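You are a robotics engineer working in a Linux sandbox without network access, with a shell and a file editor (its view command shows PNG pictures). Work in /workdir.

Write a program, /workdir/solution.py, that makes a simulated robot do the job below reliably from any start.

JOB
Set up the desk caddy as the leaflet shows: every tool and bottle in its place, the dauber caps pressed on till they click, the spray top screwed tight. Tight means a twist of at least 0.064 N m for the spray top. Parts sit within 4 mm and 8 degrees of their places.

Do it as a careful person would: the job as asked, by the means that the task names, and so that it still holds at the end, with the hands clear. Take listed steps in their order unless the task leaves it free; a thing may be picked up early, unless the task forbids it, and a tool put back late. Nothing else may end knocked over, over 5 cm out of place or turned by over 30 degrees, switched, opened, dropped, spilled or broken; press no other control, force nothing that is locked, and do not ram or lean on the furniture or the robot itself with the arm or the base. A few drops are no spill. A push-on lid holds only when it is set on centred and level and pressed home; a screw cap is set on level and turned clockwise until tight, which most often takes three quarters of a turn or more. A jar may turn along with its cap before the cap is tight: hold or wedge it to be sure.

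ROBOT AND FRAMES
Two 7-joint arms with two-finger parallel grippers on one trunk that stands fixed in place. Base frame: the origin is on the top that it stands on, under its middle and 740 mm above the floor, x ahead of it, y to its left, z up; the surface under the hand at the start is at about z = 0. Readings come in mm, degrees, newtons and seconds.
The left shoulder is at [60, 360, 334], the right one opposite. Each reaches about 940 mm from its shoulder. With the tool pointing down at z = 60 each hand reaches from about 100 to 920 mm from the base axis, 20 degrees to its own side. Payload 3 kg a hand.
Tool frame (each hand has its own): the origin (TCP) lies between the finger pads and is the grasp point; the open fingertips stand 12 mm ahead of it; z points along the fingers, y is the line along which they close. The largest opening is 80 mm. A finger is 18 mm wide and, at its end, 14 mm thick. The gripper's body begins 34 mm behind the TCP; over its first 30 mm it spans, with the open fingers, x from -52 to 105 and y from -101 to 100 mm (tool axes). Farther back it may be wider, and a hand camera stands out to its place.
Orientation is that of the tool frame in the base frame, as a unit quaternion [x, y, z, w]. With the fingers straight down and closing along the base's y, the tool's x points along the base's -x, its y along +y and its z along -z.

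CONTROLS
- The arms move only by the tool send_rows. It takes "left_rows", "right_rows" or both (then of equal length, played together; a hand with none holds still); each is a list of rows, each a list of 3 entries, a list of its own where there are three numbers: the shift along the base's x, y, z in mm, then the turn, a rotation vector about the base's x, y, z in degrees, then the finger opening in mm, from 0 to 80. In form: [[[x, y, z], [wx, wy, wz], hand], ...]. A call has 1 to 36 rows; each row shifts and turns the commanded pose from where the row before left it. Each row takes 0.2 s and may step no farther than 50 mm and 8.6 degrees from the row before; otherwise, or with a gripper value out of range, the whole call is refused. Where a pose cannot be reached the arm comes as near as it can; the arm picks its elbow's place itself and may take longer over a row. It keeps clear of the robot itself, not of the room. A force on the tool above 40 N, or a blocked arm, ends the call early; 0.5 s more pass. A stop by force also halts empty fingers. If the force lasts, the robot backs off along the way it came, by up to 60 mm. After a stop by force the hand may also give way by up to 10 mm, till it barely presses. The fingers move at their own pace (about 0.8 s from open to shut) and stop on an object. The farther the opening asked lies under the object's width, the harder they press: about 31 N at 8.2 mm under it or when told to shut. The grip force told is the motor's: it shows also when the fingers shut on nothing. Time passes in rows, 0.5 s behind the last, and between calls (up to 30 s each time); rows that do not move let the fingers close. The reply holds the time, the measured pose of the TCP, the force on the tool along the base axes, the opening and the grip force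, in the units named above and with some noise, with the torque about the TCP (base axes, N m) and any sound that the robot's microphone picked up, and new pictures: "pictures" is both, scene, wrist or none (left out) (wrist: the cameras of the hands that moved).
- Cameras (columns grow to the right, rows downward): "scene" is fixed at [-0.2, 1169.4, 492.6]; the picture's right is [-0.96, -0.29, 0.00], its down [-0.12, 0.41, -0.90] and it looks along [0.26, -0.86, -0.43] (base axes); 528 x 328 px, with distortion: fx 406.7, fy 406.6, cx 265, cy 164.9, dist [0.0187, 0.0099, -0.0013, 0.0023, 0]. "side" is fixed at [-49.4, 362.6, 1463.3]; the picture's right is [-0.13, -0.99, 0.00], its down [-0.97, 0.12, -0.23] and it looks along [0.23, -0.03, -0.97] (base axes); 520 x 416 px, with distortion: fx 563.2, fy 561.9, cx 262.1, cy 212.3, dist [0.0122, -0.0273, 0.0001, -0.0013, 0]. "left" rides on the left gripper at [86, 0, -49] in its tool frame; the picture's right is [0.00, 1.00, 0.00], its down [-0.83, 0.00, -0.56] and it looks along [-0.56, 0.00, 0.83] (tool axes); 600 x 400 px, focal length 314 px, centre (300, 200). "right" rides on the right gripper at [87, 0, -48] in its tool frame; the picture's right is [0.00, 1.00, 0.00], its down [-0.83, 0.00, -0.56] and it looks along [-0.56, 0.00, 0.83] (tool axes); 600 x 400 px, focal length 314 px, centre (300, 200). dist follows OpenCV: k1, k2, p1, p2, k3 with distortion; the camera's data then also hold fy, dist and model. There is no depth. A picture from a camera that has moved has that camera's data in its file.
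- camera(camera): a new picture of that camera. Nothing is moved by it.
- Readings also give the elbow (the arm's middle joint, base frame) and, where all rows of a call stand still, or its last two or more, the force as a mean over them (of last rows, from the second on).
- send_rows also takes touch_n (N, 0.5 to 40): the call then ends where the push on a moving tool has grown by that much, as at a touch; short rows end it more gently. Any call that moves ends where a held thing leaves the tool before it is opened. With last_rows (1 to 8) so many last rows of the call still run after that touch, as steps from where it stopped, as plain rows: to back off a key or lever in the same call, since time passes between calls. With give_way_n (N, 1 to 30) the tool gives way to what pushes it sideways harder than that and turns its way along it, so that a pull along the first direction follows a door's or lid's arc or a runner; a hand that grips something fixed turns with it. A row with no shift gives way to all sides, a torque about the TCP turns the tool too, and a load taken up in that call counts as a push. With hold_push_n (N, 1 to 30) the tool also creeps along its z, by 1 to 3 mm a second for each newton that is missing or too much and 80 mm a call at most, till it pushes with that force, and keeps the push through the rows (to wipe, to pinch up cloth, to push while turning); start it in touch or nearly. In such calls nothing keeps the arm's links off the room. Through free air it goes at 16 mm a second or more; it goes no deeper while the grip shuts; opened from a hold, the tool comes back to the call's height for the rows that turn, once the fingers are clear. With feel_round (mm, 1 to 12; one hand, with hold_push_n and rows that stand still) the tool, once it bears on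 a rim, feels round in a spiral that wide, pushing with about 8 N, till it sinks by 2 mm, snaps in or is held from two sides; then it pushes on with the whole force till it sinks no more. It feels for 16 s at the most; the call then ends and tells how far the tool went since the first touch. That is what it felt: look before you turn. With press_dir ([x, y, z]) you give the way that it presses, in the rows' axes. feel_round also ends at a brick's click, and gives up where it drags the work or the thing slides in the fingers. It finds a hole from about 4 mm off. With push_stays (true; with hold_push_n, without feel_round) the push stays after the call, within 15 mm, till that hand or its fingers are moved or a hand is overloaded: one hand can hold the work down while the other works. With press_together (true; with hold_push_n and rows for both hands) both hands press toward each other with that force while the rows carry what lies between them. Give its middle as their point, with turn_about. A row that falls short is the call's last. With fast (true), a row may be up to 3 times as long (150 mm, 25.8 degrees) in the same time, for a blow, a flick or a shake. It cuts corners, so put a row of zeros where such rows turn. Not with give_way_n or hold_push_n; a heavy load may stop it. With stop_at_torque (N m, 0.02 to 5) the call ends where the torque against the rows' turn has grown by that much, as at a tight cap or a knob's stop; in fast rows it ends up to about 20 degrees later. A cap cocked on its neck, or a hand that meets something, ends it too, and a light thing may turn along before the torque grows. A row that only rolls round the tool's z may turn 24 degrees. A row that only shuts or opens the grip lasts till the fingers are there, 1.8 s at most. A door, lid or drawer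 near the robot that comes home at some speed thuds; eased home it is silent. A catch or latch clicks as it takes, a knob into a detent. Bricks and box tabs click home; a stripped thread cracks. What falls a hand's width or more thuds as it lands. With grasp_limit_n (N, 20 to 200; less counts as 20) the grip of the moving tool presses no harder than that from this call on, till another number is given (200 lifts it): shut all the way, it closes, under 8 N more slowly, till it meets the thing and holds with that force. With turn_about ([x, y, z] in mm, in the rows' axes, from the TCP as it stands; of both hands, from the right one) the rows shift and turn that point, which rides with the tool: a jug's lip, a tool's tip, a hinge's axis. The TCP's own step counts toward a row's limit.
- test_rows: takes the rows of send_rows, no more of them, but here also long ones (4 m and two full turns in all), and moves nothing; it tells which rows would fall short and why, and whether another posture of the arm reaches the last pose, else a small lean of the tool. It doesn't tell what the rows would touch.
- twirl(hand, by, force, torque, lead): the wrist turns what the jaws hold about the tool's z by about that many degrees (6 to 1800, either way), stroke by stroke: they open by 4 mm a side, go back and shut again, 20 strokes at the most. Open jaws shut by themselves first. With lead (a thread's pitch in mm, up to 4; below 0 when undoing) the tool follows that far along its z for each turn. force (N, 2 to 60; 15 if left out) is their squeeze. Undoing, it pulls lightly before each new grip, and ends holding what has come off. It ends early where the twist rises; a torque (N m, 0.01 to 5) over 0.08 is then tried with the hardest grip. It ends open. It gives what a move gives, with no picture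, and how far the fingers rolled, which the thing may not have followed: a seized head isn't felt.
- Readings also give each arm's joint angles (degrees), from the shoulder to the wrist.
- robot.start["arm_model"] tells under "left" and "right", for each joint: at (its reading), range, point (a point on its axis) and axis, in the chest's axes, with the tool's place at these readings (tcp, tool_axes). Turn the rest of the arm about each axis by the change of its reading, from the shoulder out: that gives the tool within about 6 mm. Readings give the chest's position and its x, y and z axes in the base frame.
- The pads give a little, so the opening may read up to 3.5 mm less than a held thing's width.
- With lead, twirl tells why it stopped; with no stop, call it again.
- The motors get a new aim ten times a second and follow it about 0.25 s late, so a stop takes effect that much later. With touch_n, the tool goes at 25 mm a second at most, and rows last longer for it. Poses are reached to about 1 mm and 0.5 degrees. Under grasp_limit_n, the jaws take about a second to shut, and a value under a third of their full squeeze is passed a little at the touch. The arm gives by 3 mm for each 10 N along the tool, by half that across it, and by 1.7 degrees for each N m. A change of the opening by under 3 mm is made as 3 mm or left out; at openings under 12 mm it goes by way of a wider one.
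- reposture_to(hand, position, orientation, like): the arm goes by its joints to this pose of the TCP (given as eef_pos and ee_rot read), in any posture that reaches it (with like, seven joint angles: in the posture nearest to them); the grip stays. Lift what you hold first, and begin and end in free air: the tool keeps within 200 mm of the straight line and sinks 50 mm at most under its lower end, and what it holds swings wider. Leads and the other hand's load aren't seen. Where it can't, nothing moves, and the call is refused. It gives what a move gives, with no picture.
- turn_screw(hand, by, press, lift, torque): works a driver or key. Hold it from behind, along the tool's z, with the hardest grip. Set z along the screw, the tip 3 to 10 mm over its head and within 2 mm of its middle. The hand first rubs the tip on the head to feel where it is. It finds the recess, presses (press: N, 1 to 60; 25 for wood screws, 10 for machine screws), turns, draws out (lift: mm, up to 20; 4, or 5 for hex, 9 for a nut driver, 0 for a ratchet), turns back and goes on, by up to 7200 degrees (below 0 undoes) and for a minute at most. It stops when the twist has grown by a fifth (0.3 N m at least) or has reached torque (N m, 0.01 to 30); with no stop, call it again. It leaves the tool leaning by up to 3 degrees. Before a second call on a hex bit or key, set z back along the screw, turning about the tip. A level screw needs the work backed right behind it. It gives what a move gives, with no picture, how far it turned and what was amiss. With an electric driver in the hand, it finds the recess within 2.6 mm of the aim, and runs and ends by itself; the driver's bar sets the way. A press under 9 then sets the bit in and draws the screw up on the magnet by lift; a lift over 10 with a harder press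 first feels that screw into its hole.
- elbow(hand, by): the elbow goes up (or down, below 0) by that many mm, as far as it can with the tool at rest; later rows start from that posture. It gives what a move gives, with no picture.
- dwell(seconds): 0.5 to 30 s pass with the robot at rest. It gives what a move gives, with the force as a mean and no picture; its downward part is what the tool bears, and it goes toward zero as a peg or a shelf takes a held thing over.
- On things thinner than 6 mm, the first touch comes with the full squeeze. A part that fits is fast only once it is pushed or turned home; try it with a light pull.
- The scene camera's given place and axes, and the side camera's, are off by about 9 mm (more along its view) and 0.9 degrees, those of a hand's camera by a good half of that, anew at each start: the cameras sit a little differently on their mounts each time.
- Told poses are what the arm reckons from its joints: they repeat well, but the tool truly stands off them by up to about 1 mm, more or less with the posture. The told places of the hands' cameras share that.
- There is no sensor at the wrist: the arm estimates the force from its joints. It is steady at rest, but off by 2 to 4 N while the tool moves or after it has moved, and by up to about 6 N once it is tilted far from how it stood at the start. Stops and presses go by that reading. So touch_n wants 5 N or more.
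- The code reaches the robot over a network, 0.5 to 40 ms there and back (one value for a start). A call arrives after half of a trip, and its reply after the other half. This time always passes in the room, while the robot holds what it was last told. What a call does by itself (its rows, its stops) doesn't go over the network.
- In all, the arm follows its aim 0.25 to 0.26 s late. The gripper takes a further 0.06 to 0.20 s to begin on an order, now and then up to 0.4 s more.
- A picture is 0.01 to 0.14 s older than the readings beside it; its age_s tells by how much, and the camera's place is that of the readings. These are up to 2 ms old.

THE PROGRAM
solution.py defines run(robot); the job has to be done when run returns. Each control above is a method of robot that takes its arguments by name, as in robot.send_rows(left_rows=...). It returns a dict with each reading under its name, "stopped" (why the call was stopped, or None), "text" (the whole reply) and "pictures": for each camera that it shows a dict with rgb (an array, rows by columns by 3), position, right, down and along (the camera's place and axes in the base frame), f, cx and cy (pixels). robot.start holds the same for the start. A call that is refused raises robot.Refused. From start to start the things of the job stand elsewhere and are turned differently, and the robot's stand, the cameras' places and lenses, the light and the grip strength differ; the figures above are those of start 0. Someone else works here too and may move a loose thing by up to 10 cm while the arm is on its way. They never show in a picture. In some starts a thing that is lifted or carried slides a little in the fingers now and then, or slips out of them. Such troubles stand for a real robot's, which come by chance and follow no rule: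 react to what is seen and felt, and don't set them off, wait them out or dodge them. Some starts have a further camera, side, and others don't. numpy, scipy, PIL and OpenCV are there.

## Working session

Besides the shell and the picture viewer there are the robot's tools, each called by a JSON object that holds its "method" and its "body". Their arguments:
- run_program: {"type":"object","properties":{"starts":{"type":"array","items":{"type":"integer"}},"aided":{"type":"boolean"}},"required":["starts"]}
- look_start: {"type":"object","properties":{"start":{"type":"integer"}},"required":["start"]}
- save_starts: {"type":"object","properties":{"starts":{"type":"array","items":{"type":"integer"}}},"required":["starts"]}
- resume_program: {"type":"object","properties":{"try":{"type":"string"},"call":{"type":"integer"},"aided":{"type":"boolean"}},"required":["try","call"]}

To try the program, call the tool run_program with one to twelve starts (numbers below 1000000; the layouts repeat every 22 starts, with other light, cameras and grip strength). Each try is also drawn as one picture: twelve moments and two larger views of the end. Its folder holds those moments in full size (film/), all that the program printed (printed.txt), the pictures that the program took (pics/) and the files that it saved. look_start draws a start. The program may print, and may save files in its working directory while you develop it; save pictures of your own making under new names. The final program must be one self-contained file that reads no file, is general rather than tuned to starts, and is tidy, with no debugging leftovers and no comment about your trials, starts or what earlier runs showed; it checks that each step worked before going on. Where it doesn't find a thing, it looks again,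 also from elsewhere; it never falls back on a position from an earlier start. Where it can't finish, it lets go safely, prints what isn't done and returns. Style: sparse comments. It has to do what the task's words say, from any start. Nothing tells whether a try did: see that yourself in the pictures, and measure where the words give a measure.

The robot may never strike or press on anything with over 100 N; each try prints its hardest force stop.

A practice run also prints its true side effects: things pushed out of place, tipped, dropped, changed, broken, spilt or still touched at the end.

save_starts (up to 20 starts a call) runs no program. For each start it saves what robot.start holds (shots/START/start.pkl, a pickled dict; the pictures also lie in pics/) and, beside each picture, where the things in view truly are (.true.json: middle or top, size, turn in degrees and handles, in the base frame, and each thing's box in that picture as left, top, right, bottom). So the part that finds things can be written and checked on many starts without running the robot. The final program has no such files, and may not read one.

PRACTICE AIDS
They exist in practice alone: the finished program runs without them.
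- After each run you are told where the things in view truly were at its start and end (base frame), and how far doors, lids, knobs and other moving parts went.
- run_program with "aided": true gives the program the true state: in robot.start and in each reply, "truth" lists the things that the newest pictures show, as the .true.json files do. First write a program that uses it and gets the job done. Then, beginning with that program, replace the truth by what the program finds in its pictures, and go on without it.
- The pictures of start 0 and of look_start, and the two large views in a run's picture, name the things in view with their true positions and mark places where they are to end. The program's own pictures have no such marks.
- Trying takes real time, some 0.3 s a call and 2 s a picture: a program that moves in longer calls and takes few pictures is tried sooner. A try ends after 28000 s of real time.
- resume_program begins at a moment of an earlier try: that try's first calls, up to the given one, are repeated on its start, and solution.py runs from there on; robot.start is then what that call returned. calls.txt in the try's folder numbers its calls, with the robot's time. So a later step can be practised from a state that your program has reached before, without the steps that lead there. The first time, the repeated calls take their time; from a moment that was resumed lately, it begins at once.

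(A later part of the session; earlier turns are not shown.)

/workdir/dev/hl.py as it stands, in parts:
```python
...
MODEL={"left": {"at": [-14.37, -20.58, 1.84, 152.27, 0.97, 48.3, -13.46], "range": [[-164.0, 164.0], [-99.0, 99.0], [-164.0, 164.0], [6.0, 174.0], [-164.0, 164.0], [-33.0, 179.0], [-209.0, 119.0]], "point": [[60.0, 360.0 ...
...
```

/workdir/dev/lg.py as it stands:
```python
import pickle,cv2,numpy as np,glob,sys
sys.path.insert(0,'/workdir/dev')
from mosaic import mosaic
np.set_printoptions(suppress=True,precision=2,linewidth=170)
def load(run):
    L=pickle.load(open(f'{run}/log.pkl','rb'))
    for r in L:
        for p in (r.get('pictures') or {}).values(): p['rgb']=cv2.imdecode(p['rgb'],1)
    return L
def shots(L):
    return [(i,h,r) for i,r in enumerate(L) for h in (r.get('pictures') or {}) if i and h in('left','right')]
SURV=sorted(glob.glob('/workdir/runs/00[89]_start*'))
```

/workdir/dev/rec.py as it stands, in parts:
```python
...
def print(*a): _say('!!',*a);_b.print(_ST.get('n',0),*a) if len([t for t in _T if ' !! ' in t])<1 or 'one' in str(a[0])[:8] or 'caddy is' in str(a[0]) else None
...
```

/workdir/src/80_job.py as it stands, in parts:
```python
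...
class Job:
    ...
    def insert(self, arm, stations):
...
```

```bash
cd /workdir && cat src/80_job.py; cat dev/rec.py dev/hooks.py dev/build.py
```

```text
# ---------------------------------------------------------------- the job

PITCH, TIGHT = 3.0, 0.09


class Job:
    def __init__(self, robot):
        readings = dict(robot.start)
        self.arms = [Arm(name, robot, readings) for name in HANDS]
        self.world = World([arm.chain.shoulder for arm in self.arms])
        self.planner = Planner(self.world, self.arms)
        self.pilot = Pilot(self.planner)
        self.lookout = Lookout(self.pilot)
        self.things = [self.world[name] for name in SEATS]

    def holder(self, thing):
        return next((arm for arm in self.arms if arm.held is thing), None)

    def done(self, thing):
        return thing.seated and not thing.doubted and (thing.fast or thing.kind not in ("cap", "spray top"))

    def take(self, thing, pick):
        arm, grip, planned = pick.arm, pick.grip, levelled(thing, thing.pose)
        hover = hover_over(thing, planned, grip)
        station = self.pilot.travel(arm, pick.stations, hover, grip.opening)
        hold, view = station.tool.inv() @ planned, arm.look()
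        found = self.lookout.spot(thing, [view], around(thing.centre, 120))
        goal = levelled(thing, thing.pose) @ hold.inv()
        self.lookout.audit(view)
        thing.doubted = not found or norm(goal.p - station.tool.p) > 12
        if thing.doubted or norm(goal.p - station.tool.p) > 6 or norm(rotvec(goal.R @ station.tool.R.T)) > 8:
            raise Setback("it isn't where it was")
        if arm.feel((goal.raised(hover - 2), 5), (goal, 5)) and arm.pose.p[2] > goal.p[2] + 2:
            self.planner.barred.append((arm, station.tool))
            raise Setback("the hand met something")
        off = arm.pose.inv()(goal.p) * (1, 0, 1)
        arm.grasp(thing, hold.shifted(off), grip.width)
        self.lookout.check_hold(arm, arm.glide(arm.pose.raised(hover), mm=10, look=True))

    def hand_over(self, giver, taken, stations):
        thing, taker = giver.held, self.planner.other(giver)
        self.pilot.travel(giver, stations[:1])
        self.pilot.travel(taker, stations[1:], opening=taken.opening + 10, alone=False)
        self.lookout.check_hold(giver, giver.glide(backed(stations[0].tool, -MEETING_GAP), look=True))
        if not hands_fit(giver.grip(), taken) or not taker.can_glide(backed(thing.pose @ taken.pose, 50), thing.pose @ taken.pose):
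            self.planner.barred.append((taker, stations[1].tool))
            giver.glide(stations[0].tool)
            raise Setback("the hands can't meet")
        view = taker.glide(backed(thing.pose @ taken.pose, 40), look=True).without(giver.pose(finger_cloud(round(giver.width))))
        seen, _ = fit(thing.shape, thing.pose, [view], (1, 1, 1, 0.5, 0.5, 0.5))
        goal = seen @ taken.pose
        try:
            if taker.feel((goal, 5)):
                raise Setback("the hand met something")
            taker.grasp(thing, taken.pose.inv().shifted(taker.pose.inv()(goal.p) * (1, 0, 1)), taken.width)
        except Setback:
            taker.set_fingers(taken.opening + 10)
            taker.glide(stations[1].tool)
            giver.glide(stations[0].tool)
            raise
        giver.let_go(giver.grip().opening + 10)
        giver.glide(stations[0].tool)
        self.lookout.check_hold(taker, taker.glide(backed(taker.pose, 50), look=True))

    def release(self, arm):
        """Lets go of what has been set down, and gives the view from above it."""
        thing, grip = arm.held, arm.grip()
        arm.ease()
        arm.let_go(grip.opening)
        return arm.glide(arm.pose.raised(hover_over(thing, thing.pose, grip)), mm=15, look=True)

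    def put_down(self, arm, stations, pose):
        thing = arm.held
        station = self.pilot.travel(arm, stations, 40)
        self.lookout.check_hold(arm, arm.look())
        low = thing.pose(thing.shape.corners)[:, 2].min()
        arm.feel((arm.pose.raised(5 - low), 5), (arm.pose.raised(-low - 5), 1.5), force=6)
        view = self.release(arm)
        near = thing.centre
        self.world.lose(thing, near)
        if not self.lookout.spot(thing, [view], around(near, 40)):
            raise Setback("it didn't stay where it was put")

    def aim(self, arm):
        """The tool's pose with the held thing in its seat, by a fresh look at both."""
        thing, view = arm.held, arm.look()
        self.lookout.check_hold(arm, view)
        seat = self.lookout.sight_seat(arm, view)
        if thing.shape.order:
            R = min(seat.R @ spins_of(thing), key=lambda R: norm(rotvec(R @ thing.pose.R.T)))
        else:
            R = aligned(thing.pose.R[:, 2], UP) @ thing.pose.R
        return Pose(seat.p, R) @ arm.hold.inv()

    def insert(self, arm, stations):
        thing = arm.held
        host, depth = self.world[SEATS[thing.name].host], SEATS[thing.name].depth
        station = self.pilot.travel(arm, stations, depth + 12)
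        for _ in range(3):
            goal = self.aim(arm)
            if norm(goal.p - station.tool.p) > 10 or norm(rotvec(goal.R @ station.tool.R.T)) > 6:
                raise Setback("it has shifted in the fingers")
            if norm(goal.raised(depth + 12).p - arm.pose.p) < 3 and norm(rotvec(goal.R @ arm.pose.R.T)) < 1.5:
                break
            arm.glide(goal.raised(depth + 12), mm=10)
        arm.feel((goal.raised(depth + 6), 3), (goal.raised(depth + 3), 2), (goal.raised(depth - 5), 2),
                 *[(goal.raised(4), 5)] * (depth > 14), (goal.raised(-5), 2))
        if arm.pose.p[2] - goal.p[2] > 3:
            arm.push(arm.still(10), 10, feel_round=4)
            arm.feel((arm.pose.at_height(goal.p[2] - 5), 3))
        if abs(arm.pose.p[2] - goal.p[2]) > 3:
            arm.ease()
            arm.glide(arm.pose.at_height(goal.p[2] + depth + 12), mm=10)
            raise Setback("it won't go in")
        thing.fast = self.screw(arm) if thing.kind == "spray top" else "snap" in arm.heard
        view = self.release(arm)
        thing.pose, thing.host = self.world.seat(thing), host
        thing.doubted = not self.lookout.sight(thing, [view], LIKELY)

    def press(self, cap):
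        """Pushes a cap home with the shut fingertips."""
        top = cap.pose(UP * cap.shape.height)
        options = [(stations[0].cost + 3 * arm.parked, arm, stations) for arm in self.arms
                   if (stations := self.planner.press_points(arm, top))]
        if not options:
            raise Setback("no hand gets at it")
        _, arm, stations = min(options, key=lambda option: option[0])
        station = self.pilot.travel(arm, stations, 10, 0)
        arm.set_fingers(0)
        arm.heard = ""
        arm.feel((station.tool.raised(-9), 2))
        for _ in range(2):
            if "snap" not in arm.heard:
                arm.push(arm.still(12), 30)
        cap.fast = "snap" in arm.heard
        arm.ease()
        arm.glide(station.tool.raised(10), mm=10)
        if not cap.fast:
            raise Setback("it didn't click")

    def screw(self, arm):
        """Turns the top on its neck, pushing so that the bottle stands fast; tells whether it ended tight."""
        start, opening = arm.pose, arm.width + 7
        relief = self.world.relief(arm.held, self.world["spritz bottle"])

        def rolled(angle, sunk=0.0):
            return Pose(start.p - sunk * UP, rz(angle) @ start.R)

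        def free(sense):
            for angle in range(15, 135, 15):
                tool = rolled(sense * angle, 6)
                if np.isinf(self.planner.room(tool.p[None], tool.R[None], 16, relief)[0]) or not arm.can_glide(rolled(sense * angle)):
                    return angle - 15
            return 120

        fore = free(-1)
        back = min(free(1), 120 - fore) if fore < 120 else 0
        angle, total, push, loose = 0, 0, 18, []
        while total < 2200 and fore + back > 0:
            arm.push(arm.still(5), push)
            before, torques = arm.pose.p[2], []
            for _ in range((angle + fore) // 15):
                arm.push([[[0, 0, 0], [0, 0, -7.5], 0]] * 2, push)
                torques.append(float(arm.reading("wrist_torque")[2]))
            total += angle + fore
            sinking = before - arm.pose.p[2] > 0.4 * PITCH * (angle + fore) / 360
            if total < 400:
                loose += torques
            elif not sinking and np.mean(torques) - np.mean(loose) > TIGHT:
                return True
            elif not sinking:
                push = min(push + 4, 28)
            arm.ease()
            thing = arm.held
            arm.let_go(opening)
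            angle = back
            arm.glide(rolled(angle, min(7, PITCH * total / 360)))
            arm.grasp(thing, arm.hold, opening - 7)
        return False

    def carry_on(self, arm, errand):
        """One step onward with what the hand holds."""
        grip = arm.grip()
        stations = errand.seatings(arm, grip)
        direct = stations[0].cost if stations else np.inf
        for cost, taken in islice(errand.passes(arm, grip), 12) if direct > PASS_COST + 3 else ():
            meeting = self.planner.meeting(arm, grip, taken, MEETING_GAP) if cost + 2 < direct else None
            if meeting:
                return self.hand_over(arm, taken, meeting)
        rest = errand.rest(arm, grip) if errand.resting_cost(grip) + 3 < direct else None
        if rest:
            return self.put_down(arm, *rest)
        if not stations:
            raise Setback("there is nowhere to put it")
        return self.insert(arm, stations)

    def blocker(self, thing):
        """A loose thing that is in the way of taking this one."""
        loose = [other for other in self.things if other is not thing and other.pose is not None and other.host is None
                 and norm(other.centre - thing.centre) < 180]
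        loose.sort(key=lambda other: norm(other.centre - thing.centre))
        for count in range(1, 4):
            for others in combinations(loose, count):
                if Errand(self.planner, thing, relief=self.world.relief(thing, *others)).within_reach():
                    return others[0]
        return None

    def step(self, thing, to_seat):
        """Does the next thing that this one needs."""
        needed = (self.world["caddy"], self.world[SEATS[thing.name].host], thing)
        for other in self.world.things.values():
            if other.doubted or (other.pose is None and other in needed):
                return self.lookout.seek(other)
        if thing.seated and thing.kind == "cap":
            return self.press(thing)
        errand = Errand(self.planner, thing, self.world.seat(thing) if to_seat else None)
        arm = self.holder(thing)
        if arm:
            return self.carry_on(arm, errand)
        pick = errand.pick()
        if pick.arm:
            return self.take(thing, pick)
        blocker = self.blocker(thing)
        if not blocker:
            raise Impasse("no hand gets at it")
        return self.set_aside(blocker)

    def persist(self, thing, to_seat, finished):
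        setbacks = 0
        for _ in range(24):
            if finished():
                return
            try:
                self.step(thing, to_seat)
            except Setback as setback:
                print(f"{thing.name}: {setback}")
                self.recover(setback)
                setbacks += 1
                if setbacks > 7 or isinstance(setback, Impasse):
                    break
        for arm in self.arms:
            if arm.held:
                self.abandon(arm)

    def set_aside(self, thing):
        place = thing.centre
        self.persist(thing, False, lambda: thing.pose is not None and not self.holder(thing) and norm(thing.centre - place) > 40)

    def recover(self, setback):
        if isinstance(setback, Dropped):
            arm, thing = setback.arm, setback.arm.held
            self.world.lose(thing, arm.pose.p)
            arm.let_go(arm.opening + 20)
        for arm in self.arms:
            if not arm.held and not arm.parked and arm.pose.p[2] < 120:
                with suppress(Setback):
                    if arm.opening == 0 and arm.width > 1:
                        arm.set_fingers(arm.width + 10)
                    arm.glide(arm.pose.raised(20), mm=10)

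    def abandon(self, arm):
        """Sets down what can't be brought to its seat."""
        with suppress(Setback):
            rest = Errand(self.planner, arm.held).rest(arm, arm.grip())
            if rest:
                self.put_down(arm, *rest)

    def clear_ways(self):
        """Moves aside what would be out of reach once the things before it stand in the caddy."""
        loose = [thing for thing in self.things if thing.host is None]
        for k, thing in enumerate(self.things):
            if thing.pose is not None and thing.host is None:
                then = self.world.relief(*loose, as_seated=self.things[:k])
                if not Errand(self.planner, thing, relief=then).within_reach():
                    self.set_aside(thing)

    def work(self):
        self.lookout.take_stock()
        self.clear_ways()
        for _ in range(3):
            for thing in self.things:
                host = self.world[SEATS[thing.name].host]
                if not self.done(thing) and (host.seated or host.name == "caddy"):
                    self.planner.barred.clear()
                    self.persist(thing, True, lambda: self.done(thing))
            self.lookout.inspect()
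            if all(map(self.done, self.things)):
                break

    def withdraw(self):
        for arm in self.arms:
            with suppress(Setback):
                self.pilot.park(arm)


def run(robot):
    job = Job(robot)
    try:
        job.work()
    except Setback as setback:
        print(f"Stopped: {setback}")
    job.withdraw()
    left = [thing.name for thing in job.things if not job.done(thing)]
    print("Not done: " + ", ".join(left) if left else "The caddy is set up.")
import pickle as _pickle, traceback as _tb, time as _time, builtins as _b
_T=[];LOG=[];_ST={}
def _say(*a):
    _T.append('%d t%.0f '%(_ST.get('n',0),_ST.get('t',0))+' '.join(str(x) for x in a))
    with open('trace.txt','a') as f: f.write(_T[-1]+'\n')
def print(*a): _say('!!',*a);_b.print(_ST.get('n',0),*a) if len([t for t in _T if ' !! ' in t])<1 or 'one' in str(a[0])[:8] or 'caddy is' in str(a[0]) else None
def _world():
    j=_ST.get('job')
    if not j: return None
    tp=lambda q:None if q is None else (q.p.copy(),q.R.copy())
    return {'things':{n:(tp(t.pose),t.host and t.host.name,t.fast) for n,t in j.world.things.items()},'wall':j.world.wall,
      'arms':{a.name:(tp(a.camera.error),a.camera.tables,a.held and a.held.name,tp(a.hold),a.taken and [tp(x) for x in a.taken],a.opening) for a in j.arms}}
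class _Rec:
    def __init__(s,robot):
        s.r=robot; s.start=dict(robot.start); s.Refused=robot.Refused; LOG.append(s.strip(robot.start))
    def strip(s,r):
        r=dict(r); r['pictures']={c:{**p,'rgb':cv2.imencode('.png',p['rgb'],[cv2.IMWRITE_PNG_COMPRESSION,1])[1]} for c,p in (r.get('pictures') or {}).items()}; return r
    def __getattr__(s,n):
        f=getattr(s.r,n)
        def g(**k):
            w=_world();_ST['n']=len(LOG)
            try: r=f(**k)
            except s.Refused as e:
                LOG.append({'call':(n,k),'refused':str(e),'world':w});_say('refused',n,str(e)[:80]); raise
            LOG.append({**s.strip(r),'call':(n,k),'world':w});_ST['t']=r.get('clock',_ST.get('t',0))
            odd={a:b for a,b in r.items() if any(x in a for x in ('leant','hardest','heard','out of reach','felt','feel')) and 'every row' not in a}
            if odd: _say('  odd',str(odd)[:200])
            if n=='test_rows' and 'fall short' in r['text']: _say('  test',r['text'][r['text'].find('fall short'):][12:90])
            return r
        return g
def _wrap(cls,name,before=None,after=None):
    f=getattr(cls,name)
    def g(s,*a,**k):
        if before: _say(name,before(s,*a,**k))
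        r=f(s,*a,**k)
        if after and (txt:=str(after(s,r,*a,**k)))!='[]': _say('  '+name,txt)
        return r
    setattr(cls,name,g)
def _gd(g):
    a=-g.R[:,2];return 's%.0f b%.0f y%.0f'%(g.p[2],np.degrees(np.arccos(np.clip(a[2],-1,1)))*(-1 if g.R[2,0]<0 else 1),heading(g.R[:,1])-90)
def _pd(q): return None if q is None else '%s y%.1f t%.0f'%(q.p.round(1),twist(q.R),q.tilt())
HOOKS
_run=run
def run(robot):
    np.set_printoptions(suppress=True,precision=2,linewidth=170)
    robot=_Rec(robot)
    init=Job.__init__
    def keep(s,r): init(s,r);_ST['job']=s
    Job.__init__=keep
    try: _run(robot)
    except Exception as e: _say(_tb.format_exc());_b.print('CRASH',repr(e)[:80])
    finally:
        j=_ST.get('job');LOG[0]['clutter']=j and j.world.clutter[::5,::5];LOG[0]['bulk']=j and j.world.bulk[::5,::5];_pickle.dump(LOG,open('log.pkl','wb'))
_wrap(Job,'take',lambda s,t,p:f'{t.name} {p.arm.name} {_gd(p.grip.pose)} c{p.cost:.1f} at {_pd(t.pose)}')
_wrap(Job,'insert',lambda s,a,st:f'{a.held.name} {a.name} {_gd(a.hold.inv())} c{st[0].cost:.1f}')
_wrap(Job,'hand_over',lambda s,a,g,st:f'{a.held.name} {a.name} {_gd(a.hold.inv())} -> {_gd(g.pose)}')
_wrap(Job,'put_down',lambda s,a,st,p:f'{a.held.name} {a.name} {_pd(p)}')
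_wrap(Job,'press',lambda s,c:c.name)
_wrap(Job,'set_aside',lambda s,c:c.name)
_wrap(Job,'screw',lambda s,a:'',lambda s,r,a:r)
_wrap(Job,'aim',None,lambda s,r,a:f'{(r.p-a.pose.p).round(1)} {rotvec(r.R@a.pose.R.T).round(1)}')
_wrap(Lookout,'seek',lambda s,t,*a:t.name,lambda s,r,t,*a:_pd(t.pose))
_wrap(Lookout,'inspect',lambda s:'')
_wrap(Lookout,'calibrate',None,lambda s,r,*a:str([np.r_[x.camera.error.p,rotvec(x.camera.error.R)].round(1).tolist() for x in s.arms])+_pd(s.world['caddy'].pose))
_wrap(World,'find',None,lambda s,r,t,*a,**k:f'{t.name} {_pd(r[0])} {r[1]:.2f}')
_sight=Lookout.sight
def _sight2(s,t,v,*a):
    p0=t.pose;pose,sure=s.world.settle(t,t.pose,v,s.world.relief(t,clutter=False))
    _say('  sight',t.name,(pose(t.shape.centre)-p0(t.shape.centre)).round(1),'%.1f'%twist(pose.R@p0.R.T),'%.2f'%sure);return _sight(s,t,v,*a)
Lookout.sight=_sight2
_ch=Lookout.check_hold
def _ch2(s,a,v,*x,**k):
    h0,t0=a.taken[0],a.taken;r=_ch(s,a,v,*x,**k);t=a.held;rel=s.world.relief(t,clutter=False)
    _say('  hold',(a.taken[1].R.T@(a.hold.p-h0.p)).round(1),rotvec(a.hold.R@h0.R.T).round(1),'like %.2f'%s.world.likeness(t,t.pose,[v],rel)[0],'w',a.width,'SLID'*(a.taken is not t0));return r
Lookout.check_hold=_ch2
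_wrap(Arm,'feel',None,lambda s,r,*l,**k:f'{r} left {(s.pose.p-l[-1][0].p).round(1)} F{s.reading("contact_force").round()}')
_wrap(Arm,'push',None,lambda s,r,*l,**k:f'{s.pose.p.round(1)} Fz{s.reading("contact_force")[2]:.0f} Tz{s.reading("wrist_torque")[2]} {(r["stopped"] or "")[:150]}')
_wrap(Pilot,'travel',None,lambda s,r,a,*l,**k:f'{a.name} {a.pose.p.round()} c{r.cost:.1f} q{a.posture.round().astype(int).tolist()}')
_wrap(Lookout,'audit',None,lambda s,r,v:[t.name for t in s.world.things.values() if t.doubted])
"""build.py final | dev [extra files...]"""
import sys,glob
mode=sys.argv[1];extra=sys.argv[2:]
parts=[open(p).read() for p in sorted(glob.glob('/workdir/src/*.py'))+extra]
if mode!='final': parts.append(open('/workdir/dev/rec.py').read().replace('HOOKS',open('/workdir/dev/hooks.py').read()))
open('/workdir/solution.py','w').write('\n\n'.join(p.strip('\n')+'\n' for p in parts))
```

```bash
cd /workdir && ls runs | tail -20 && cat dev/t_cup.py dev/st.py dev/sv.py dev/tr.py dev/ev.py dev/t_stuck.py dev/t_plan.py dev/fake.py dev/t_world.py dev/ed.py
```

```text
022_start56
023_start56
024_start100
024_start12
024_start122
024_start144
024_start166
024_start34
024_start56
024_start78
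025_start78
026_start56
027_start46
028_start56
029_start49
029_start59
029_start64
030_start49
030_start59
030_start64
import sys; sys.path.insert(0,'/workdir/dev')
from st import *
out=[]
for run in SURV:
    L,V,cams,p=calibrated(run);T=truth_poses(L[0]);V=[v for v in V if v.pose.p[2]>370]
    W=World([np.array([60,360,334.]),np.array([60,-360,334.])]);W['caddy'].pose=p
    q,sure=W.find(W['cup'],V);out.append('%.0f/%.1f/%.2f'%(wrap(twist(q.R)-twist(T['cup'].R)),norm(q.p-T['cup'].p),sure))
print(out)
for n,i in(('030_start64',457),('030_start49',269)):
    i=[k for k in picidx(n) if k>=i-2][0];j=state(n,i);q,sure=j.world.settle(j.world['cup'],j.world['cup'].pose,[j.view],j.world.relief(j.world['cup'],clutter=False));print(i,twist(q.R),sure)
from v import *
class _R:
    class Refused(Exception): pass
    def test_rows(s,**k): return {'text':''}
_LC={}
def rundir(n): return sorted(glob.glob('/workdir/runs/'+n+'*'))[-1]
def logof(n):
    if n not in _LC: _LC[n]=pickle.load(open(rundir(n)+'/log.pkl','rb'))
    return _LC[n]
def state(n,i,after=False):
    """job with readings after call i and the world as before it (or before the next call)"""
    L=logof(n);r=_R();r.start=L[0];j=Job(r);rd=j.arms[0].readings
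    for x in L[:i+1]: rd.update({k:v for k,v in x.items() if k!='pictures'})
    w=L[min(i+after,len(L)-1)]['world'];W=j.world;W.wall=w['wall'];P=lambda a:a and Pose(*a)
    for name,(p,h,f) in w['things'].items(): W[name].pose,W[name].host,W[name].fast=P(p),h and W[h],f
    W.clutter=np.kron(L[0]['clutter'],np.ones((5,5),np.float32));W.bulk=np.kron(L[0]['bulk'],np.ones((5,5)))>0
    for a in j.arms:
        e,t,h,hold,tk,a.opening=w['arms'][a.name];a.camera.error,a.camera.tables=P(e),(list(t) if isinstance(t,list) else [np.array(L[40]['world']['arms'][a.name][1])]*6)
        a.held,a.hold,a.taken=h and W[h],P(hold),tk and tuple(map(P,tk))
        if a.held: a.held.pose=a.pose@a.hold
    j.arm=j.view=None
    for a in j.arms:
        p=(L[i].get('pictures') or {}).get(a.name)
        if p: j.arm,j.view=a,a.view({'pictures':{a.name:{**p,'rgb':cv2.imdecode(p['rgb'],1)}}})
    j.rec=L[i];return j
def picidx(n): return [i for i,r in enumerate(logof(n)) if i and set(r.get('pictures') or ())&set(HANDS)]
"""sv.py cols scale run:i[-j][:names] ...  draws the model's outlines (after the call's processing)"""
import sys; sys.path.insert(0,'/workdir/dev')
from st import *
ims=[];lab=[];sc=float(sys.argv[2])
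for a in sys.argv[3:]:
    n,i,*rest=a.split(':');lo,_,hi=i.partition('-')
    for i in [i for i in picidx(n) if int(lo)<=i<=int(hi or lo)]:
        j=state(n,i,True);W=j.world;v=j.view
        im=cv2.resize(v.rgb[...,::-1],None,fx=sc,fy=sc,interpolation=cv2.INTER_CUBIC)
        for t in W.things.values():
            if t.pose is None or t.name=='leaflet' or (rest and not any(t.name.startswith(x) for x in rest[0].split(','))): continue
            P=outline(t.shape,t.pose,v,W.relief(t,clutter=False).hides if t is not j.arm.held else None)[0]
            for u in ((v.project(P)[0]+.5)*sc).astype(int): im[max(u[1],0):u[1]+1+(sc>1.4),max(u[0],0):u[0]+1+(sc>1.4)]=(0,0,255) if t is j.arm.held else (0,255,255)
        ims.append(im);lab.append(f'{n[-2:]}:{i}{j.arm.name[0]}')
mosaic(ims,'/workdir/view/a.png',int(sys.argv[1]),1,lab)
"""tr.py run [lo hi] : compact trace (steps only without a range)"""
import sys,glob,re
run=sorted(glob.glob('/workdir/runs/'+sys.argv[1]+'*'))[-1];lo,hi=map(int,sys.argv[2:4]) if len(sys.argv)>3 else (0,10**6)
seen={};n=0
for l in open(run+'/trace.txt'):
    m=re.match(r'(\d+) t\d+ (.*)',l)
    if not m: print(l.rstrip()[:150]);continue
    i,t=int(m[1]),m[2]
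    if not lo<=i<=hi or (len(sys.argv)<4 and t.startswith('  ') and 'odd' not in t): continue
    k=(i,t);seen[k]=seen.get(k,0)+1
    if seen[k]==1:
        print(i,re.sub(r'\s+',' ',t)[:170]);n+=1
        if n>=70: print('...');break
"""ev.py run [lo hi] [names]: model minus truth (centre, axis/yaw) for held things, or named things, at each picture"""
import sys; sys.path.insert(0,'/workdir/dev')
from st import *
n=sys.argv[1];L=logof(n);lo,hi=map(int,sys.argv[2:4]) if len(sys.argv)>3 else (0,10**6);names=sys.argv[4].split(',') if len(sys.argv)>4 else None
last={}
for i in picidx(n):
    if not lo<=i<=hi or i+1>=len(L): continue
    w=L[i+1]['world'];out=[]
    for t in L[i].get('truth') or []:
        nm=NAMES.get(t['name'],t['name'])
        if nm not in w['things'] or w['things'][nm][0] is None: continue
        held=[h for h in HANDS if w['arms'][h][2]==nm]
        if not (any(nm.startswith(x) for x in names) if names else held): continue
        p=Pose(*w['things'][nm][0]);s=SHAPES[nm];c=p((s.corners.min(0)+s.corners.max(0))/2)
        txt=f"{nm[:6]} d{(c-t['centre']).round(1)} tilt {p.tilt():.1f}/{t['tilt']} yaw {twist(p.R):.0f}/{t['yaw']:.0f}"
        if held:
            r=[x for x in L[:i+1] if held[0]+'_eef_pos' in x][-1];txt+=f" true-in-hand {tpose(r,held[0]).inv()(t['centre']).round(1)}"
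        out.append(txt)
    if out: print(i,' | '.join(out))
import sys; sys.path.insert(0,'/workdir/dev')
from st import *
for a in sys.argv[1:]:
    n,i,h=a.split(':');j=state(n,int(i),True);arm=j.arms[HANDS.index(h)];P=j.planner
    print('==',a,arm.pose.p.round(),arm.posture.round(),'held',arm.held and arm.held.name,'other',P.other(arm).pose.p.round())
    relief,cloud=j.world.relief(arm.held),arm.cloud(None)[::2]
    print('strain now',P.strain(arm,arm.posture[None],relief,P.other(arm).posture),'slack',arm.chain.slack(arm.posture[None]),'low',len(P.low_routes(arm,[arm.berth],0,cloud,relief)),'perches',[(p.p.round(),q.round()) for p,q in P.perches(arm,arm.pose,arm.posture,cloud,relief)][:2],'high',P.high_route(arm,arm.berth,0,cloud,relief) is not None)
    for r in P.routes(arm,[arm.berth],0,None)[:3]: print('  route %.1f'%r.cost,len(r.swings))
import sys; sys.path.insert(0,'/workdir/dev')
from fake import *
for k in ([int(a) for a in sys.argv[1].split(',')] if sys.argv[1]!='all' else range(22)):
    W,arms,P=layout(k);out=[];t0=time.time()
    for n in ORDER:
        th=W[n];seat=seat_of(W,n)
        if th.pose is not None:
            E=Errand(P,th,seat);c,arm,g,st=E.pick()
            if arm is None: out.append(f'{n}:NONE[{E.within_reach()},{len(E.takers(arms[0]))},{len(E.takers(arms[1]))}]')
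            elif c>9:
                d=E.seating_cost(arm,g);way='d' if abs(g.cost+.7+st[0].cost+d-c)<.01 else 'rest' if abs(g.cost+.7+st[0].cost+E.resting_cost(g)-c)<.01 else 'pass'
                out.append(f'{n[:5]}:{arm.name[0]} {way} {c:.0f}'+(f' ({gd(g)} p{st[0].cost:.0f} d{d:.0f})' if len(sys.argv)>2 else ''))
        th.pose=seat
    print(k,W['caddy'].pose.p[:2].round(),'%.0fs'%(time.time()-t0),' | '.join(out),flush=True)
from v import *
from hl import MODEL
class FakeRobot:
    class Refused(Exception): pass
    start={'arm_model':MODEL,'chest position':[0,0,334.]}
def setq(arm,q):
    p,R=arm.chain.tool(q[None]);arm.readings.update({arm.name+'_eef_pos':p[0],arm.name+'_ee_rot':Rotation.from_matrix(R[0]).as_quat(),arm.name+'_joint angles':q,arm.name+'_width':80})
def layout(k):
    """world for layout k: from a survey if there is one, else from the truth of a saved start"""
    rd={};arms=[Arm(h,FakeRobot,rd) for h in HANDS]
    for a in arms: setq(a,a.berth.posture)
    W=World([a.chain.shoulder for a in arms]);W.clutter[:]=0
    run=[r for r in SURV if int(r[-2:])%22==k]
    if run:
        for n,a in pickle.load(open(run[0]+'/found2.pkl','rb')).items(): W[n].pose=Pose(*a)
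        W.clutter=np.kron(pickle.load(open(run[0]+'/clutter.pkl','rb')),np.ones((5,5),np.float32));W.clutter[:180]=0
    else:
        import json
        T={}
        for s in (k,k+22):
            for f in glob.glob(f'/workdir/shots/{s}/**/*.true.json',recursive=True):
                d=json.load(open(f));d=d['things'] if isinstance(d,dict) else d
                T.update(truth_poses({'truth':[{**t,'centre':t.get('centre',t.get('middle'))} for t in d if 'yaw' in t]}))
        for n,q in T.items(): W['first cap' if n=='cap' else n].pose=q
        n=[n for n in STANDS['rack'] if n in T][0];W['rack'].pose=(T[n]@STANDS['rack'][n].inv()).at_height(0)
        for n,o in STANDS['rack'].items(): W[n].pose=W['rack'].pose@o
        if 'divider' in T: W['holder'].pose=T['divider'].at_height(0)
        W['leaflet'].pose=Pose((548,T['caddy'].p[1]+10,0),rz(-90)@rx(-30))
    W.wall=W['leaflet'].pose(W['leaflet'].shape.corners)[:,0].max()
    return W,arms,Planner(W,arms)
def seat_of(W,n): return W.seat(W[n])
ORDER=tuple(SEATS)
def gd(g): 
    a=-g.pose.R[:,2];return 's%.0f b%.0f y%.0f'%(g.pose.p[2],np.degrees(np.arccos(a[2]))*(-1 if g.pose.R[2,0]<0 else 1),heading(g.pose.R[:,1])-90)
import sys; sys.path.insert(0,'/workdir/dev')
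from v import *
runs=SURV if sys.argv[1]=='all' else [SURV[int(i)] for i in sys.argv[1].split(',')]
res={};ims=[]
for run in runs:
    L,V,cams,p=calibrated(run);T=truth_poses(L[0]);V=[v for v in V if v.pose.p[2]>370]
    W=World([np.array([60,360,334.]),np.array([60,-360,334.])]);W['caddy'].pose=p
    t0=time.time();W.map_clutter(V);res.setdefault('map',[]).append((0,0,time.time()-t0))
    for n in ('leaflet','rack','holder','cup',*DAUBERS,'spritz bottle','mister','scrubber','dome brush',*CAPS,'spray top'):
        t0=time.time();th=W[n]
        area=DESK if n!='leaflet' else ((400,p.p[1]-250),(800,p.p[1]+250))
        q,sure=W.find(th,V,area,shape=LOADED.get(n));th.pose=q
        def err(n):
            th=W[n]
            if th.pose is None: return 999
            return norm(th.centre-T[n](th.shape.centre)) if n in T else -1
        res.setdefault(n,[]).append((err(n),sure,time.time()-t0))
        for m,o in STANDS.get(n,{}).items():
            if q is not None: W[m].pose,sure=W.settle(W[m],q@o,V,W.relief(clutter=False),4)
            res.setdefault(m,[]).append((err(m),sure,0))
    W.map_clutter(V)
    pickle.dump({n:(t.pose.p,t.pose.R) for n,t in W.things.items() if t.pose is not None},open(run+'/found2.pkl','wb'))
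    pickle.dump(W.clutter[::5,::5],open(run+'/clutter.pkl','wb'))
    W.wall=900;a=np.sqrt(W.relief(clutter=False).widened[0]/300).clip(0,1);b=np.sqrt(W.clutter/300).clip(0,1)
    im=(np.dstack([a,a,b])*255).astype(np.uint8)[::-1,::-1][60:520,80:-80];ims.append(im)
mosaic(ims,'/workdir/view/a.png',4,.4,[r[-2:] for r in runs])
for n,r in res.items():
    r=np.array(r);print('%-14s'%n,'err',' '.join('%.1f'%a for a in r[:,0] if a>2),'| sure',' '.join('%.0f'%(100*a) for a in r[:,1]),'| t %.1f'%r[:,2].mean())
def sub(p,*pairs):
    p='/workdir/'+p;s=open(p).read()
    for a,b in pairs:
        assert s.count(a)==1,(p,a,s.count(a));s=s.replace(a,b)
    open(p,'w').write(s)
def between(p,a,b,new):
    p='/workdir/'+p;s=open(p).read();i=s.index(a);k=s.index(b,i) if b else len(s);open(p,'w').write(s[:i]+new+s[k:])
```

View /workdir/start0/pics/000_side.png

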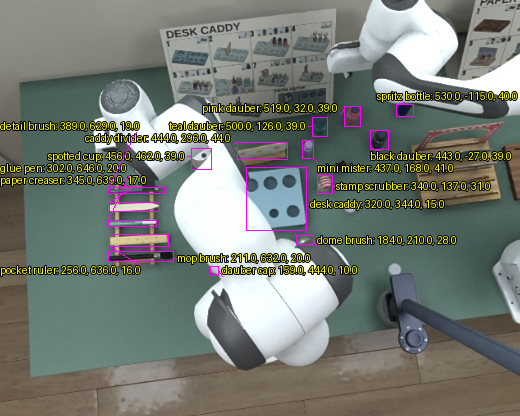

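```bash
cd /workdir && export OMP_NUM_THREADS=1 && cat dev/v.py && time python dev/t_world.py all
```

```text
import sys,glob,time; sys.path.insert(0,'/workdir/dev')
from lg import *
for _f in sorted(glob.glob('/workdir/src/[1-9]*.py')): exec(compile(open(_f).read(),_f,'exec'))
def tpose(r,h): return Pose(r[h+'_eef_pos'],Rotation.from_quat(r[h+'_ee_rot']).as_matrix())
def fing(r,h):
    T=tpose(r,h);w=r[h+'_width']/2
    return [T([(x*a,s*(w+y),z) for x in(-1,1) for a,y,z in((9,0,12),(9,14,12),(9,0,-6),(11,20,-6),(12,4,-30),(15,60,-34))]) for s in(-1,1)]
def views_of(L,cams=None):
    cams=cams or {h:Camera() for h in HANDS}
    V=[]
    for i,h,r in shots(L):
        v=View(r['pictures'][h],cams[h],fing(r,h) if h+'_width' in r else ());v.i,v.h,v.r=i,h,r;V.append(v)
    return V,cams
def draw(v,items,scale=2,box=None):
    im=cv2.resize(v.rgb[...,::-1],None,fx=scale,fy=scale,interpolation=cv2.INTER_CUBIC);U=[]
    for s,p in items:
        P,n,_,_=outline(s,p,v);uv=(v.project(P)[0]+.5)*scale;U.append(uv)
        for a in uv.astype(int): im[max(a[1],0):a[1]+1+(scale>3),max(a[0],0):a[0]+1+(scale>3)]=(0,255,255)
    if box:
        U=np.vstack(U)
        if len(U)<3: return None
        c=(U.min(0)+U.max(0))/2;im=cv2.getRectSubPix(im,(box,box),(float(int(c[0]))+.5,float(int(c[1]))+.5))
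    return im
import os
def calibrated(run,redo=False):
    L=load(run);V,cams=views_of(L);f=run+'/cal.pkl';s=SHAPES['caddy']
    if os.path.exists(f) and not redo:
        d=pickle.load(open(f,'rb'))
        for h in HANDS: cams[h].error=Pose(*d[h])
        p=Pose(*d['caddy'])
    else:
        t=L[0]['truth'][0];p=flat_pose(*t['centre'][:2],0,t['yaw'])
        for sl in(10,3,1.5): p,sup=fit(s,p,V,(10,10,.2,.05,.05,5),slack=sl,cameras=list(cams.values()))
        pickle.dump({'caddy':(p.p,p.R),**{h:(cams[h].error.p,cams[h].error.R) for h in HANDS}},open(f,'wb'))
    V,cams=views_of(L,cams)
    return L,V,cams,p
NAMES={'desk caddy':'caddy','spotted cup':'cup','caddy divider':'divider','pocket ruler':'ruler','paper creaser':'creaser','mini mister':'mister','stamp scrubber':'scrubber','dauber cap':'cap'}
def truth_poses(r):
    out={}
    for t in r.get('truth') or []:
        n=NAMES.get(t['name'],t['name'])
        if n not in SHAPES: continue
        R=rz(t['yaw'])@rx(-t['tilt']);out[n]=Pose(np.array(t['centre'])-R@SHAPES[n].centre,R)
        if n=='cup': out[n].p+=R@[13,0,0]
        if t['tilt']==0 and t['foot_top_z'][0]==0: out[n].p[2]=0
    return out
map            err  | sure 0 0 0 0 0 0 0 0 0 0 0 0 | t 0.3
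leaflet        err  | sure 69 71 77 78 73 70 80 76 79 78 61 79 | t 2.2
rack           err  | sure 57 53 58 26 46 59 61 53 55 59 59 59 | t 6.1
mop brush      err 2.2 19.6 2.6 2.9 | sure 59 65 57 43 59 60 59 62 58 62 65 55 | t 0.0
ruler          err 23.6 | sure 87 85 93 72 91 82 89 79 79 91 91 83 | t 0.0
glue pen       err 2.0 17.4 | sure 81 81 84 46 83 80 80 86 81 83 85 82 | t 0.0
creaser        err 21.1 | sure 87 83 91 46 92 85 82 90 83 86 89 88 | t 0.0
detail brush   err 3.7 17.9 2.2 2.7 3.1 2.5 2.5 2.3 2.5 | sure 69 70 68 51 70 65 65 79 74 73 68 67 | t 0.0
holder         err  | sure 67 67 70 70 71 70 58 67 70 68 70 64 | t 2.8
divider        err 5.6 | sure 75 74 72 72 73 77 62 65 73 77 87 64 | t 0.0
cup            err  | sure 64 60 67 66 70 66 65 66 67 62 69 64 | t 2.9
black dauber   err  | sure 59 57 58 59 54 60 59 61 58 52 58 49 | t 0.9
teal dauber    err  | sure 59 58 54 55 58 60 50 62 61 60 63 62 | t 0.6
pink dauber    err  | sure 59 65 62 59 62 64 60 70 62 66 66 66 | t 0.5
spritz bottle  err  | sure 56 56 60 58 60 58 55 54 54 58 60 58 | t 0.6
mister         err  | sure 76 77 74 76 73 69 76 73 73 76 83 77 | t 0.6
scrubber       err  | sure 75 73 73 73 77 68 68 72 74 71 75 70 | t 0.4
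dome brush     err 2.0 2.0 2.3 | sure 53 51 54 50 51 51 54 59 54 55 53 52 | t 0.4
first cap      err  | sure 81 82 84 81 80 82 77 85 81 85 84 80 | t 0.6
second cap     err  | sure 79 82 83 77 77 80 76 83 77 82 78 76 | t 0.5
third cap      err  | sure 78 71 80 77 77 72 72 83 74 80 77 74 | t 0.4
spray top      err  | sure 57 63 62 64 53 61 57 63 65 64 67 67 | t 1.0
real	4m37.169s
user	4m31.385s
sys	0m0.759s
```

```bash
cd /workdir && export OMP_NUM_THREADS=1 && for r in 030_start49 030_start59 030_start64; do echo == $r; python dev/tr.py $r | cut -c1-110 | head -70; done
```

```text
== 030_start49
56 set_aside spray top
56 !! spray top: no hand gets at it
56 take divider right s68 b0 y0 c0.7 at [443.8 89.5 4. ] y-91.9 t0
68 insert divider right s68 b0 y0 c0.0
74 take black dauber right s55 b-15 y0 c1.9 at [ 329. -181.4 0. ] y-0.0 t0
80 insert black dauber right s55 b-15 y-180 c0.0
86 take teal dauber right s55 b0 y0 c1.0 at [424.9 -80.3 0. ] y0.0 t0
92 insert teal dauber right s55 b0 y-270 c0.4
98 take pink dauber right s67 b23 y0 c7.2 at [ 614.8 -106.5 0. ] y0.0 t0
107 insert pink dauber right s66 b22 y-150 c0.0
113 take first cap right s14 b0 y0 c5.5 at [138.1 -37.7 0. ] y0.0 t0
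119 insert first cap right s13 b0 y-165 c3.0
125 press first cap
130  odd {'heard': 'snap'}
132 take second cap left s14 b0 y0 c3.7 at [ 364.3 -238.5 0. ] y0.0 t0
148 insert second cap left s14 b-0 y-75 c3.0
154 press second cap
159  odd {'heard': 'snap'}
161 take third cap left s14 b0 y0 c3.0 at [ 379.5 -153.9 0. ] y-0.0 t0
167 insert third cap left s14 b-0 y-15 c3.0
175 press third cap
180  odd {'heard': 'snap'}
182 take spritz bottle right s80 b0 y0 c1.4 at [195.7 29. 0. ] y-0.0 t0
198 insert spritz bottle right s80 b0 y-255 c0.0
204 take mister right s66 b0 y0 c1.0 at [ 498. -153.8 0. ] y0.0 t0
210 insert mister right s66 b0 y-255 c1.0
216 take scrubber left s46 b45 y0 c4.3 at [ 165.1 -221.5 0. ] y0.0 t0
232 insert scrubber left s47 b45 y60 c1.0
238 seek scrubber
244 !! spray top: no hand gets at it
244 take dome brush right s38 b0 y0 c1.0 at [331.4 -67.6 0. ] y0.0 t0
260 insert dome brush right s38 b0 y75 c0.0
266 take cup right s62 b0 y40 c2.4 at [126.3 173.5 0. ] y75.9 t0
272 insert cup right s63 b0 y40 c1.2
278 take glue pen right s90 b-60 y0 c6.7 at [353.4 505.1 19.6] y177.2 t90
287 insert glue pen right s90 b-60 y-90 c0.0
290 !! glue pen: the cup doesn't look as it should
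290 seek caddy
303 insert glue pen right s90 b-60 y-90 c0.0
312 !! glue pen: the cup doesn't look as it should
312 seek caddy
324 insert glue pen right s90 b-60 y-90 c0.0
333 !! glue pen: the cup doesn't look as it should
333 seek caddy
345 insert glue pen right s90 b-60 y-90 c0.0
354 !! glue pen: the cup doesn't look as it should
354 seek caddy
366 insert glue pen right s90 b-60 y-90 c0.0
375 !! glue pen: the cup doesn't look as it should
375 seek caddy
387 insert glue pen right s91 b-60 y-90 c0.0
396 !! glue pen: the cup doesn't look as it should
396 seek caddy
408 insert glue pen right s91 b-60 y-90 c0.0
417 !! glue pen: the cup doesn't look as it should
417 seek caddy
429 insert glue pen right s91 b-60 y-90 c0.0
438 !! glue pen: the cup doesn't look as it should
438 seek caddy
450 take detail brush left s90 b-60 y0 c5.1 at [441.2 499.3 18.8] y177.3 t90
456 insert detail brush left s91 b-60 y-90 c0.0
464 take mop brush right s90 b-68 y0 c13.4 at [263.1 508.8 20. ] y177.3 t90
470 !! mop brush: the right hand finds no way there
470 take mop brush right s90 b68 y0 c14.0 at [263.1 508.8 20. ] y177.3 t90
470 take mop brush right s72 b75 y0 c23.9 at [263.1 508.8 20. ] y177.3 t90
470 take mop brush right s72 b-75 y0 c23.9 at [263.1 508.8 20. ] y177.3 t90
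477  odd {'heard': 'thud'}
481 hand_over mop brush right s72 b-75 y-105 -> s118 b60 y-135
498 insert mop brush left s118 b60 y-135 c1.0
512 !! mop brush: it won't go in
== 030_start59
57 take divider right s68 b0 y0 c3.7 at [480.5 154. 4. ] y-91.7 t0
69 insert divider right s68 b-0 y-180 c0.0
72 !! divider: the caddy doesn't look as it should
72 seek caddy
72 !! divider: the right hand finds no way there
72 !! black dauber: the right hand finds no way there
72 !! teal dauber: the right hand finds no way there
72 !! pink dauber: the right hand finds no way there
72 !! spritz bottle: the right hand finds no way there
72 !! mister: the right hand finds no way there
72 !! scrubber: the right hand finds no way there
72 !! dome brush: the right hand finds no way there
72 !! cup: the right hand finds no way there
72 !! creaser: the right hand finds no way there
72 !! ruler: the right hand finds no way there
72 inspect 
72 !! Not done: divider, black dauber, teal dauber, pink dauber, first cap, second cap, third cap, spritz bott
== 030_start64
52 take divider right s68 b0 y0 c1.7 at [470.7 131.1 4. ] y-72.3 t0
63 insert divider right s68 b-0 y-0 c0.0
71 take black dauber left s63 b0 y0 c1.4 at [ 125.9 -169.1 0. ] y0.0 t0
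84 insert black dauber left s63 b0 y-150 c0.3
86  odd {'heard': 'thud'}
86 !! black dauber: it slipped out of the left hand
87 seek black dauber
135 !! black dauber: no hand gets at it
135 take teal dauber left s55 b0 y0 c0.7 at [285.2 -59.4 0. ] y0.0 t0
145 insert teal dauber left s55 b0 y-150 c0.0
151 take pink dauber left s55 b0 y0 c1.0 at [463.9 -54.4 0. ] y-0.0 t0
157 insert pink dauber left s55 b0 y-135 c1.0
163 take second cap left s14 b0 y0 c3.0 at [ 196.1 -171.2 0. ] y-0.0 t0
169 insert second cap left s13 b0 y-75 c3.0
177 press second cap
182  odd {'heard': 'snap'}
184 take third cap right s14 b0 y0 c3.7 at [181.4 50.3 0. ] y0.0 t0
200 insert third cap right s14 b0 y-195 c3.0
207 !! third cap: it won't go in
207 insert third cap right s14 b0 y-195 c3.0
215  odd {'heard': 'snap'}
217 take spritz bottle right s57 b0 y0 c1.3 at [399.7 -93.8 0. ] y0.0 t0
223 insert spritz bottle right s57 b-0 y-240 c1.0
229 take mister right s76 b0 y0 c1.8 at [ 374.4 -180.3 0. ] y-0.0 t0
235 insert mister right s76 b0 y-255 c0.0
241 take scrubber left s39 b15 y0 c2.9 at [ 277.1 -228.5 0. ] y0.0 t0
257 insert scrubber left s40 b15 y-75 c1.0
263 take spray top right s18 b-60 y0 c23.9 at [ 460.3 -279.1 15. ] y171.7 t105
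278 put_down spray top right [ 385.6 -165.6 5.3] y-135.0 t28
284 take spray top right s14 b0 y0 c3.5 at [ 388.5 -167.1 0. ] y0.0 t0
290 insert spray top right s14 b0 y-225 c3.0
294 screw 
431 take dome brush right s41 b30 y0 c5.6 at [ 90.8 -57.5 0. ] y0.0 t0
437 insert dome brush right s41 b30 y-15 c0.0
446 take cup left s66 b-15 y40 c6.8 at [550.4 436.7 0. ] y-48.0 t0
460 insert cup left s67 b-15 y40 c2.2
469 take glue pen right s90 b60 y0 c6.1 at [378.1 511.7 19.6] y164.4 t90
485 insert glue pen right s92 b57 y90 c0.0
494 !! glue pen: it won't go in
494 insert glue pen right s85 b56 y90 c0.0
501 !! glue pen: it won't go in
501 insert glue pen right s84 b56 y90 c0.0
506 !! glue pen: it has shifted in the fingers
506 insert glue pen right s99 b53 y90 c0.0
513 !! glue pen: it won't go in
513 insert glue pen right s99 b53 y90 c0.0
522 !! glue pen: it won't go in
522 insert glue pen right s95 b52 y90 c0.0
525 !! glue pen: it has shifted in the fingers
525 insert glue pen right s105 b48 y90 c0.0
532 !! glue pen: it won't go in
532 insert glue pen right s105 b47 y90 c0.0
541 !! glue pen: it won't go in
541 take detail brush left s89 b-75 y0 c9.0 at [462.4 487. 18.8] y164.3 t90
555 insert detail brush left s89 b-75 y-90 c1.0
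558 !! detail brush: the cup doesn't look as it should
558 seek caddy
595 insert detail brush left s89 b-75 y-90 c1.0
599 !! detail brush: the cup doesn't look as it should
599 seek caddy
636 insert detail brush left s88 b-75 y-90 c1.0
640 !! detail brush: the cup doesn't look as it should
640 seek caddy
677 insert detail brush left s89 b-75 y-90 c1.0
681 !! detail brush: the cup doesn't look as it should
681 seek caddy
718 insert detail brush left s88 b-75 y-90 c1.0
722 !! detail brush: the cup doesn't look as it should
722 seek caddy
759 insert detail brush left s89 b-75 y-90 c1.0
```

```bash
cd /workdir && export OMP_NUM_THREADS=1 && python dev/t_stuck.py 030_start59:72:right 030_start64:895:left; python -c "
import sys; sys.path.insert(0,'dev')
from hl import MODEL
print(MODEL['left']['range'])"
```

```text
== 030_start59:72:right [337. 226. 110.] [ 18.  52.  55. 102. -51.  55. -82.] held divider other [204. 754. 380.]
strain now [0.37] slack [47.3] low 0 perches [(array([337., 226., 420.]), array([ 12.,  34.,  73.,  83., -32.,  86., -93.])), (array([337., 226., 360.]), array([ 10.,  36.,  72.,  91., -34.,  78., -91.]))] high False
== 030_start64:895:left [278. 487.  52.] [ -48.    3.   13.  169. -124.   18.  -18.] held detail brush other [ 204. -754.  380.]
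strain now [2.64] slack [4.7] low 0 perches [(array([450., 588., 240.]), array([ -35.,  -13.,    6.,  153.,  -32.,   28., -107.]))] high False
[[-164.0, 164.0], [-99.0, 99.0], [-164.0, 164.0], [6.0, 174.0], [-164.0, 164.0], [-33.0, 179.0], [-209.0, 119.0]]
```

```bash
cd /workdir && export OMP_NUM_THREADS=1 && python dev/ev.py 030_start59 57 72; echo; python dev/ev.py 030_start64 52 470 | cut -c1-130 | awk 'NR<=40'; grep -c thud runs/030_start64/trace.txt; grep -n "SLID\|thud" runs/030_start64/trace.txt | cut -c1-120 | head -20
```

```text
69 divide d[ 0.6 -1.6  0.1] tilt 0.4/0 yaw -92/-91 true-in-hand [-1.3  0.7 28.2]

63 divide d[-1.3  1.5 -0.2] tilt 0.2/0 yaw -73/-73 true-in-hand [-1.7  0.8 27.6]
66 divide d[-0.5 -0.5  0.3] tilt 0.3/1 yaw 0/0 true-in-hand [-1.6  0.3 28. ]
84 black  d[2.2 0.6 0. ] tilt 0.4/0 yaw -0/176 true-in-hand [-1.8  0.2 24. ]
145 teal d d[ 1.5  0.2 -0.5] tilt 0.3/0 yaw 0/107 true-in-hand [-0.9 -0.1 15.5]
148 teal d d[0.3 0.8 0.3] tilt 0.2/0 yaw 45/151 true-in-hand [-0.8  0.1 16.2]
157 pink d d[1.4 1.1 0.3] tilt 0.3/0 yaw 0/89 true-in-hand [-1.3  0.3 16.3]
160 pink d d[1.5 0.7 0.1] tilt 0.2/0 yaw 15/104 true-in-hand [-1.7  0.1 16. ]
223 spritz d[ 0.6  0.5 -0.6] tilt 0.1/1 yaw -0/-94 true-in-hand [ 0.4 -0.2 17. ]
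226 spritz d[ 0.9  0.1 -0. ] tilt 0.3/0 yaw -15/-109 true-in-hand [ 0.   0.3 17.5]
235 mister d[ 1.2 -0.8 -0.7] tilt 0.3/1 yaw -0/27 true-in-hand [-0.4  0.5 34.5]
238 mister d[ 1.2 -0.4  0.2] tilt 0.2/1 yaw -0/26 true-in-hand [-0.6  0.4 35.3]
257 scrubb d[-0.1  0.7  0.2] tilt 0.2/0 yaw -0/-88 true-in-hand [-2.6  0.4  8.3]
260 scrubb d[0.3 0.1 0.5] tilt 0.3/1 yaw -45/-133 true-in-hand [-2.   0.3  8.8]
437 dome b d[-0.6  0.2 -0.2] tilt 0.4/0 yaw -0/116 true-in-hand [-4.6 -0.  12. ]
441 dome b d[ 0.8 -1.1  2.1] tilt 0.2/0 yaw 75/-167 true-in-hand [-5.6  0.4 14.1]
460 cup d[-15.4  -2.   -0.2] tilt 0.1/0 yaw -47/-126 true-in-hand [ 0.4 11.8 28.2]
466 cup d[-11.8   9.4  -0.3] tilt 0.3/0 yaw -90/-169 true-in-hand [ 0.9 11.3 28. ]
2
47:86 t196   odd {'heard': 'thud'}
140:210 t438   hold [-0.  -1.2  0. ] [0.5 1.8 0.3] like 0.95 w 31.6 SLID
364:485 t877   hold [ 2.5 -0.1 -5.9] [-0.   3.  -0.2] like 0.87 w 10.1 SLID
367:488 t885   hold [-7.8  0.1 -2.5] [ 0.1  0.9 -0. ] like 0.82 w 10.1 SLID
388:504 t941   hold [ 6.7 -0.7  2.9] [ 0.2 -0.7  0.4] like 0.75 w 9.8 SLID
391:506 t943   hold [  6.2   0.3 -12.9] [-0.   3.3 -0.4] like 0.93 w 9.8 SLID
406:516 t977   hold [-4.   0.9 -3.8] [-0.2  1.7 -0.3] like 0.93 w 9.8 SLID
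418:525 t1007   hold [  5.9   0.5 -13.1] [0.1 3.9 0.1] like 0.97 w 9.8 SLID
424:528 t1013   hold [-1.   0.4 -2.3] [-0.4  0.7 -0.2] like 0.72 w 9.8 SLID
433:535 t1034   hold [-1.9 -0.2  4.2] [-0.1 -2.3 -0.4] like 0.97 w 9.8 SLID
517:803 t1537   hold [  1.1   0.9 -16.6] [-0.1 -8.1  0. ] like 0.29 w 8.2 SLID
542:887 t1696   odd {'heard': 'thud'}
```

```bash
cd /workdir && ls runs/030_start64 && cat runs/030_start64/printed.txt | head -20 | cut -c1-200; sed -n 84,88p runs/030_start64/calls.txt | cut -c1-250
```

```text
calls.txt
film
film.png
log.pkl
pics
printed.txt
solution.py
trace.txt
895 Not done: black dauber, first cap, glue pen, detail brush, mop brush, creaser, ruler
84 193.3 s send_rows
85 193.9 s test_rows
86 195.5 s send_rows
87 196.5 s send_rows
88 199.4 s reposture_to
```

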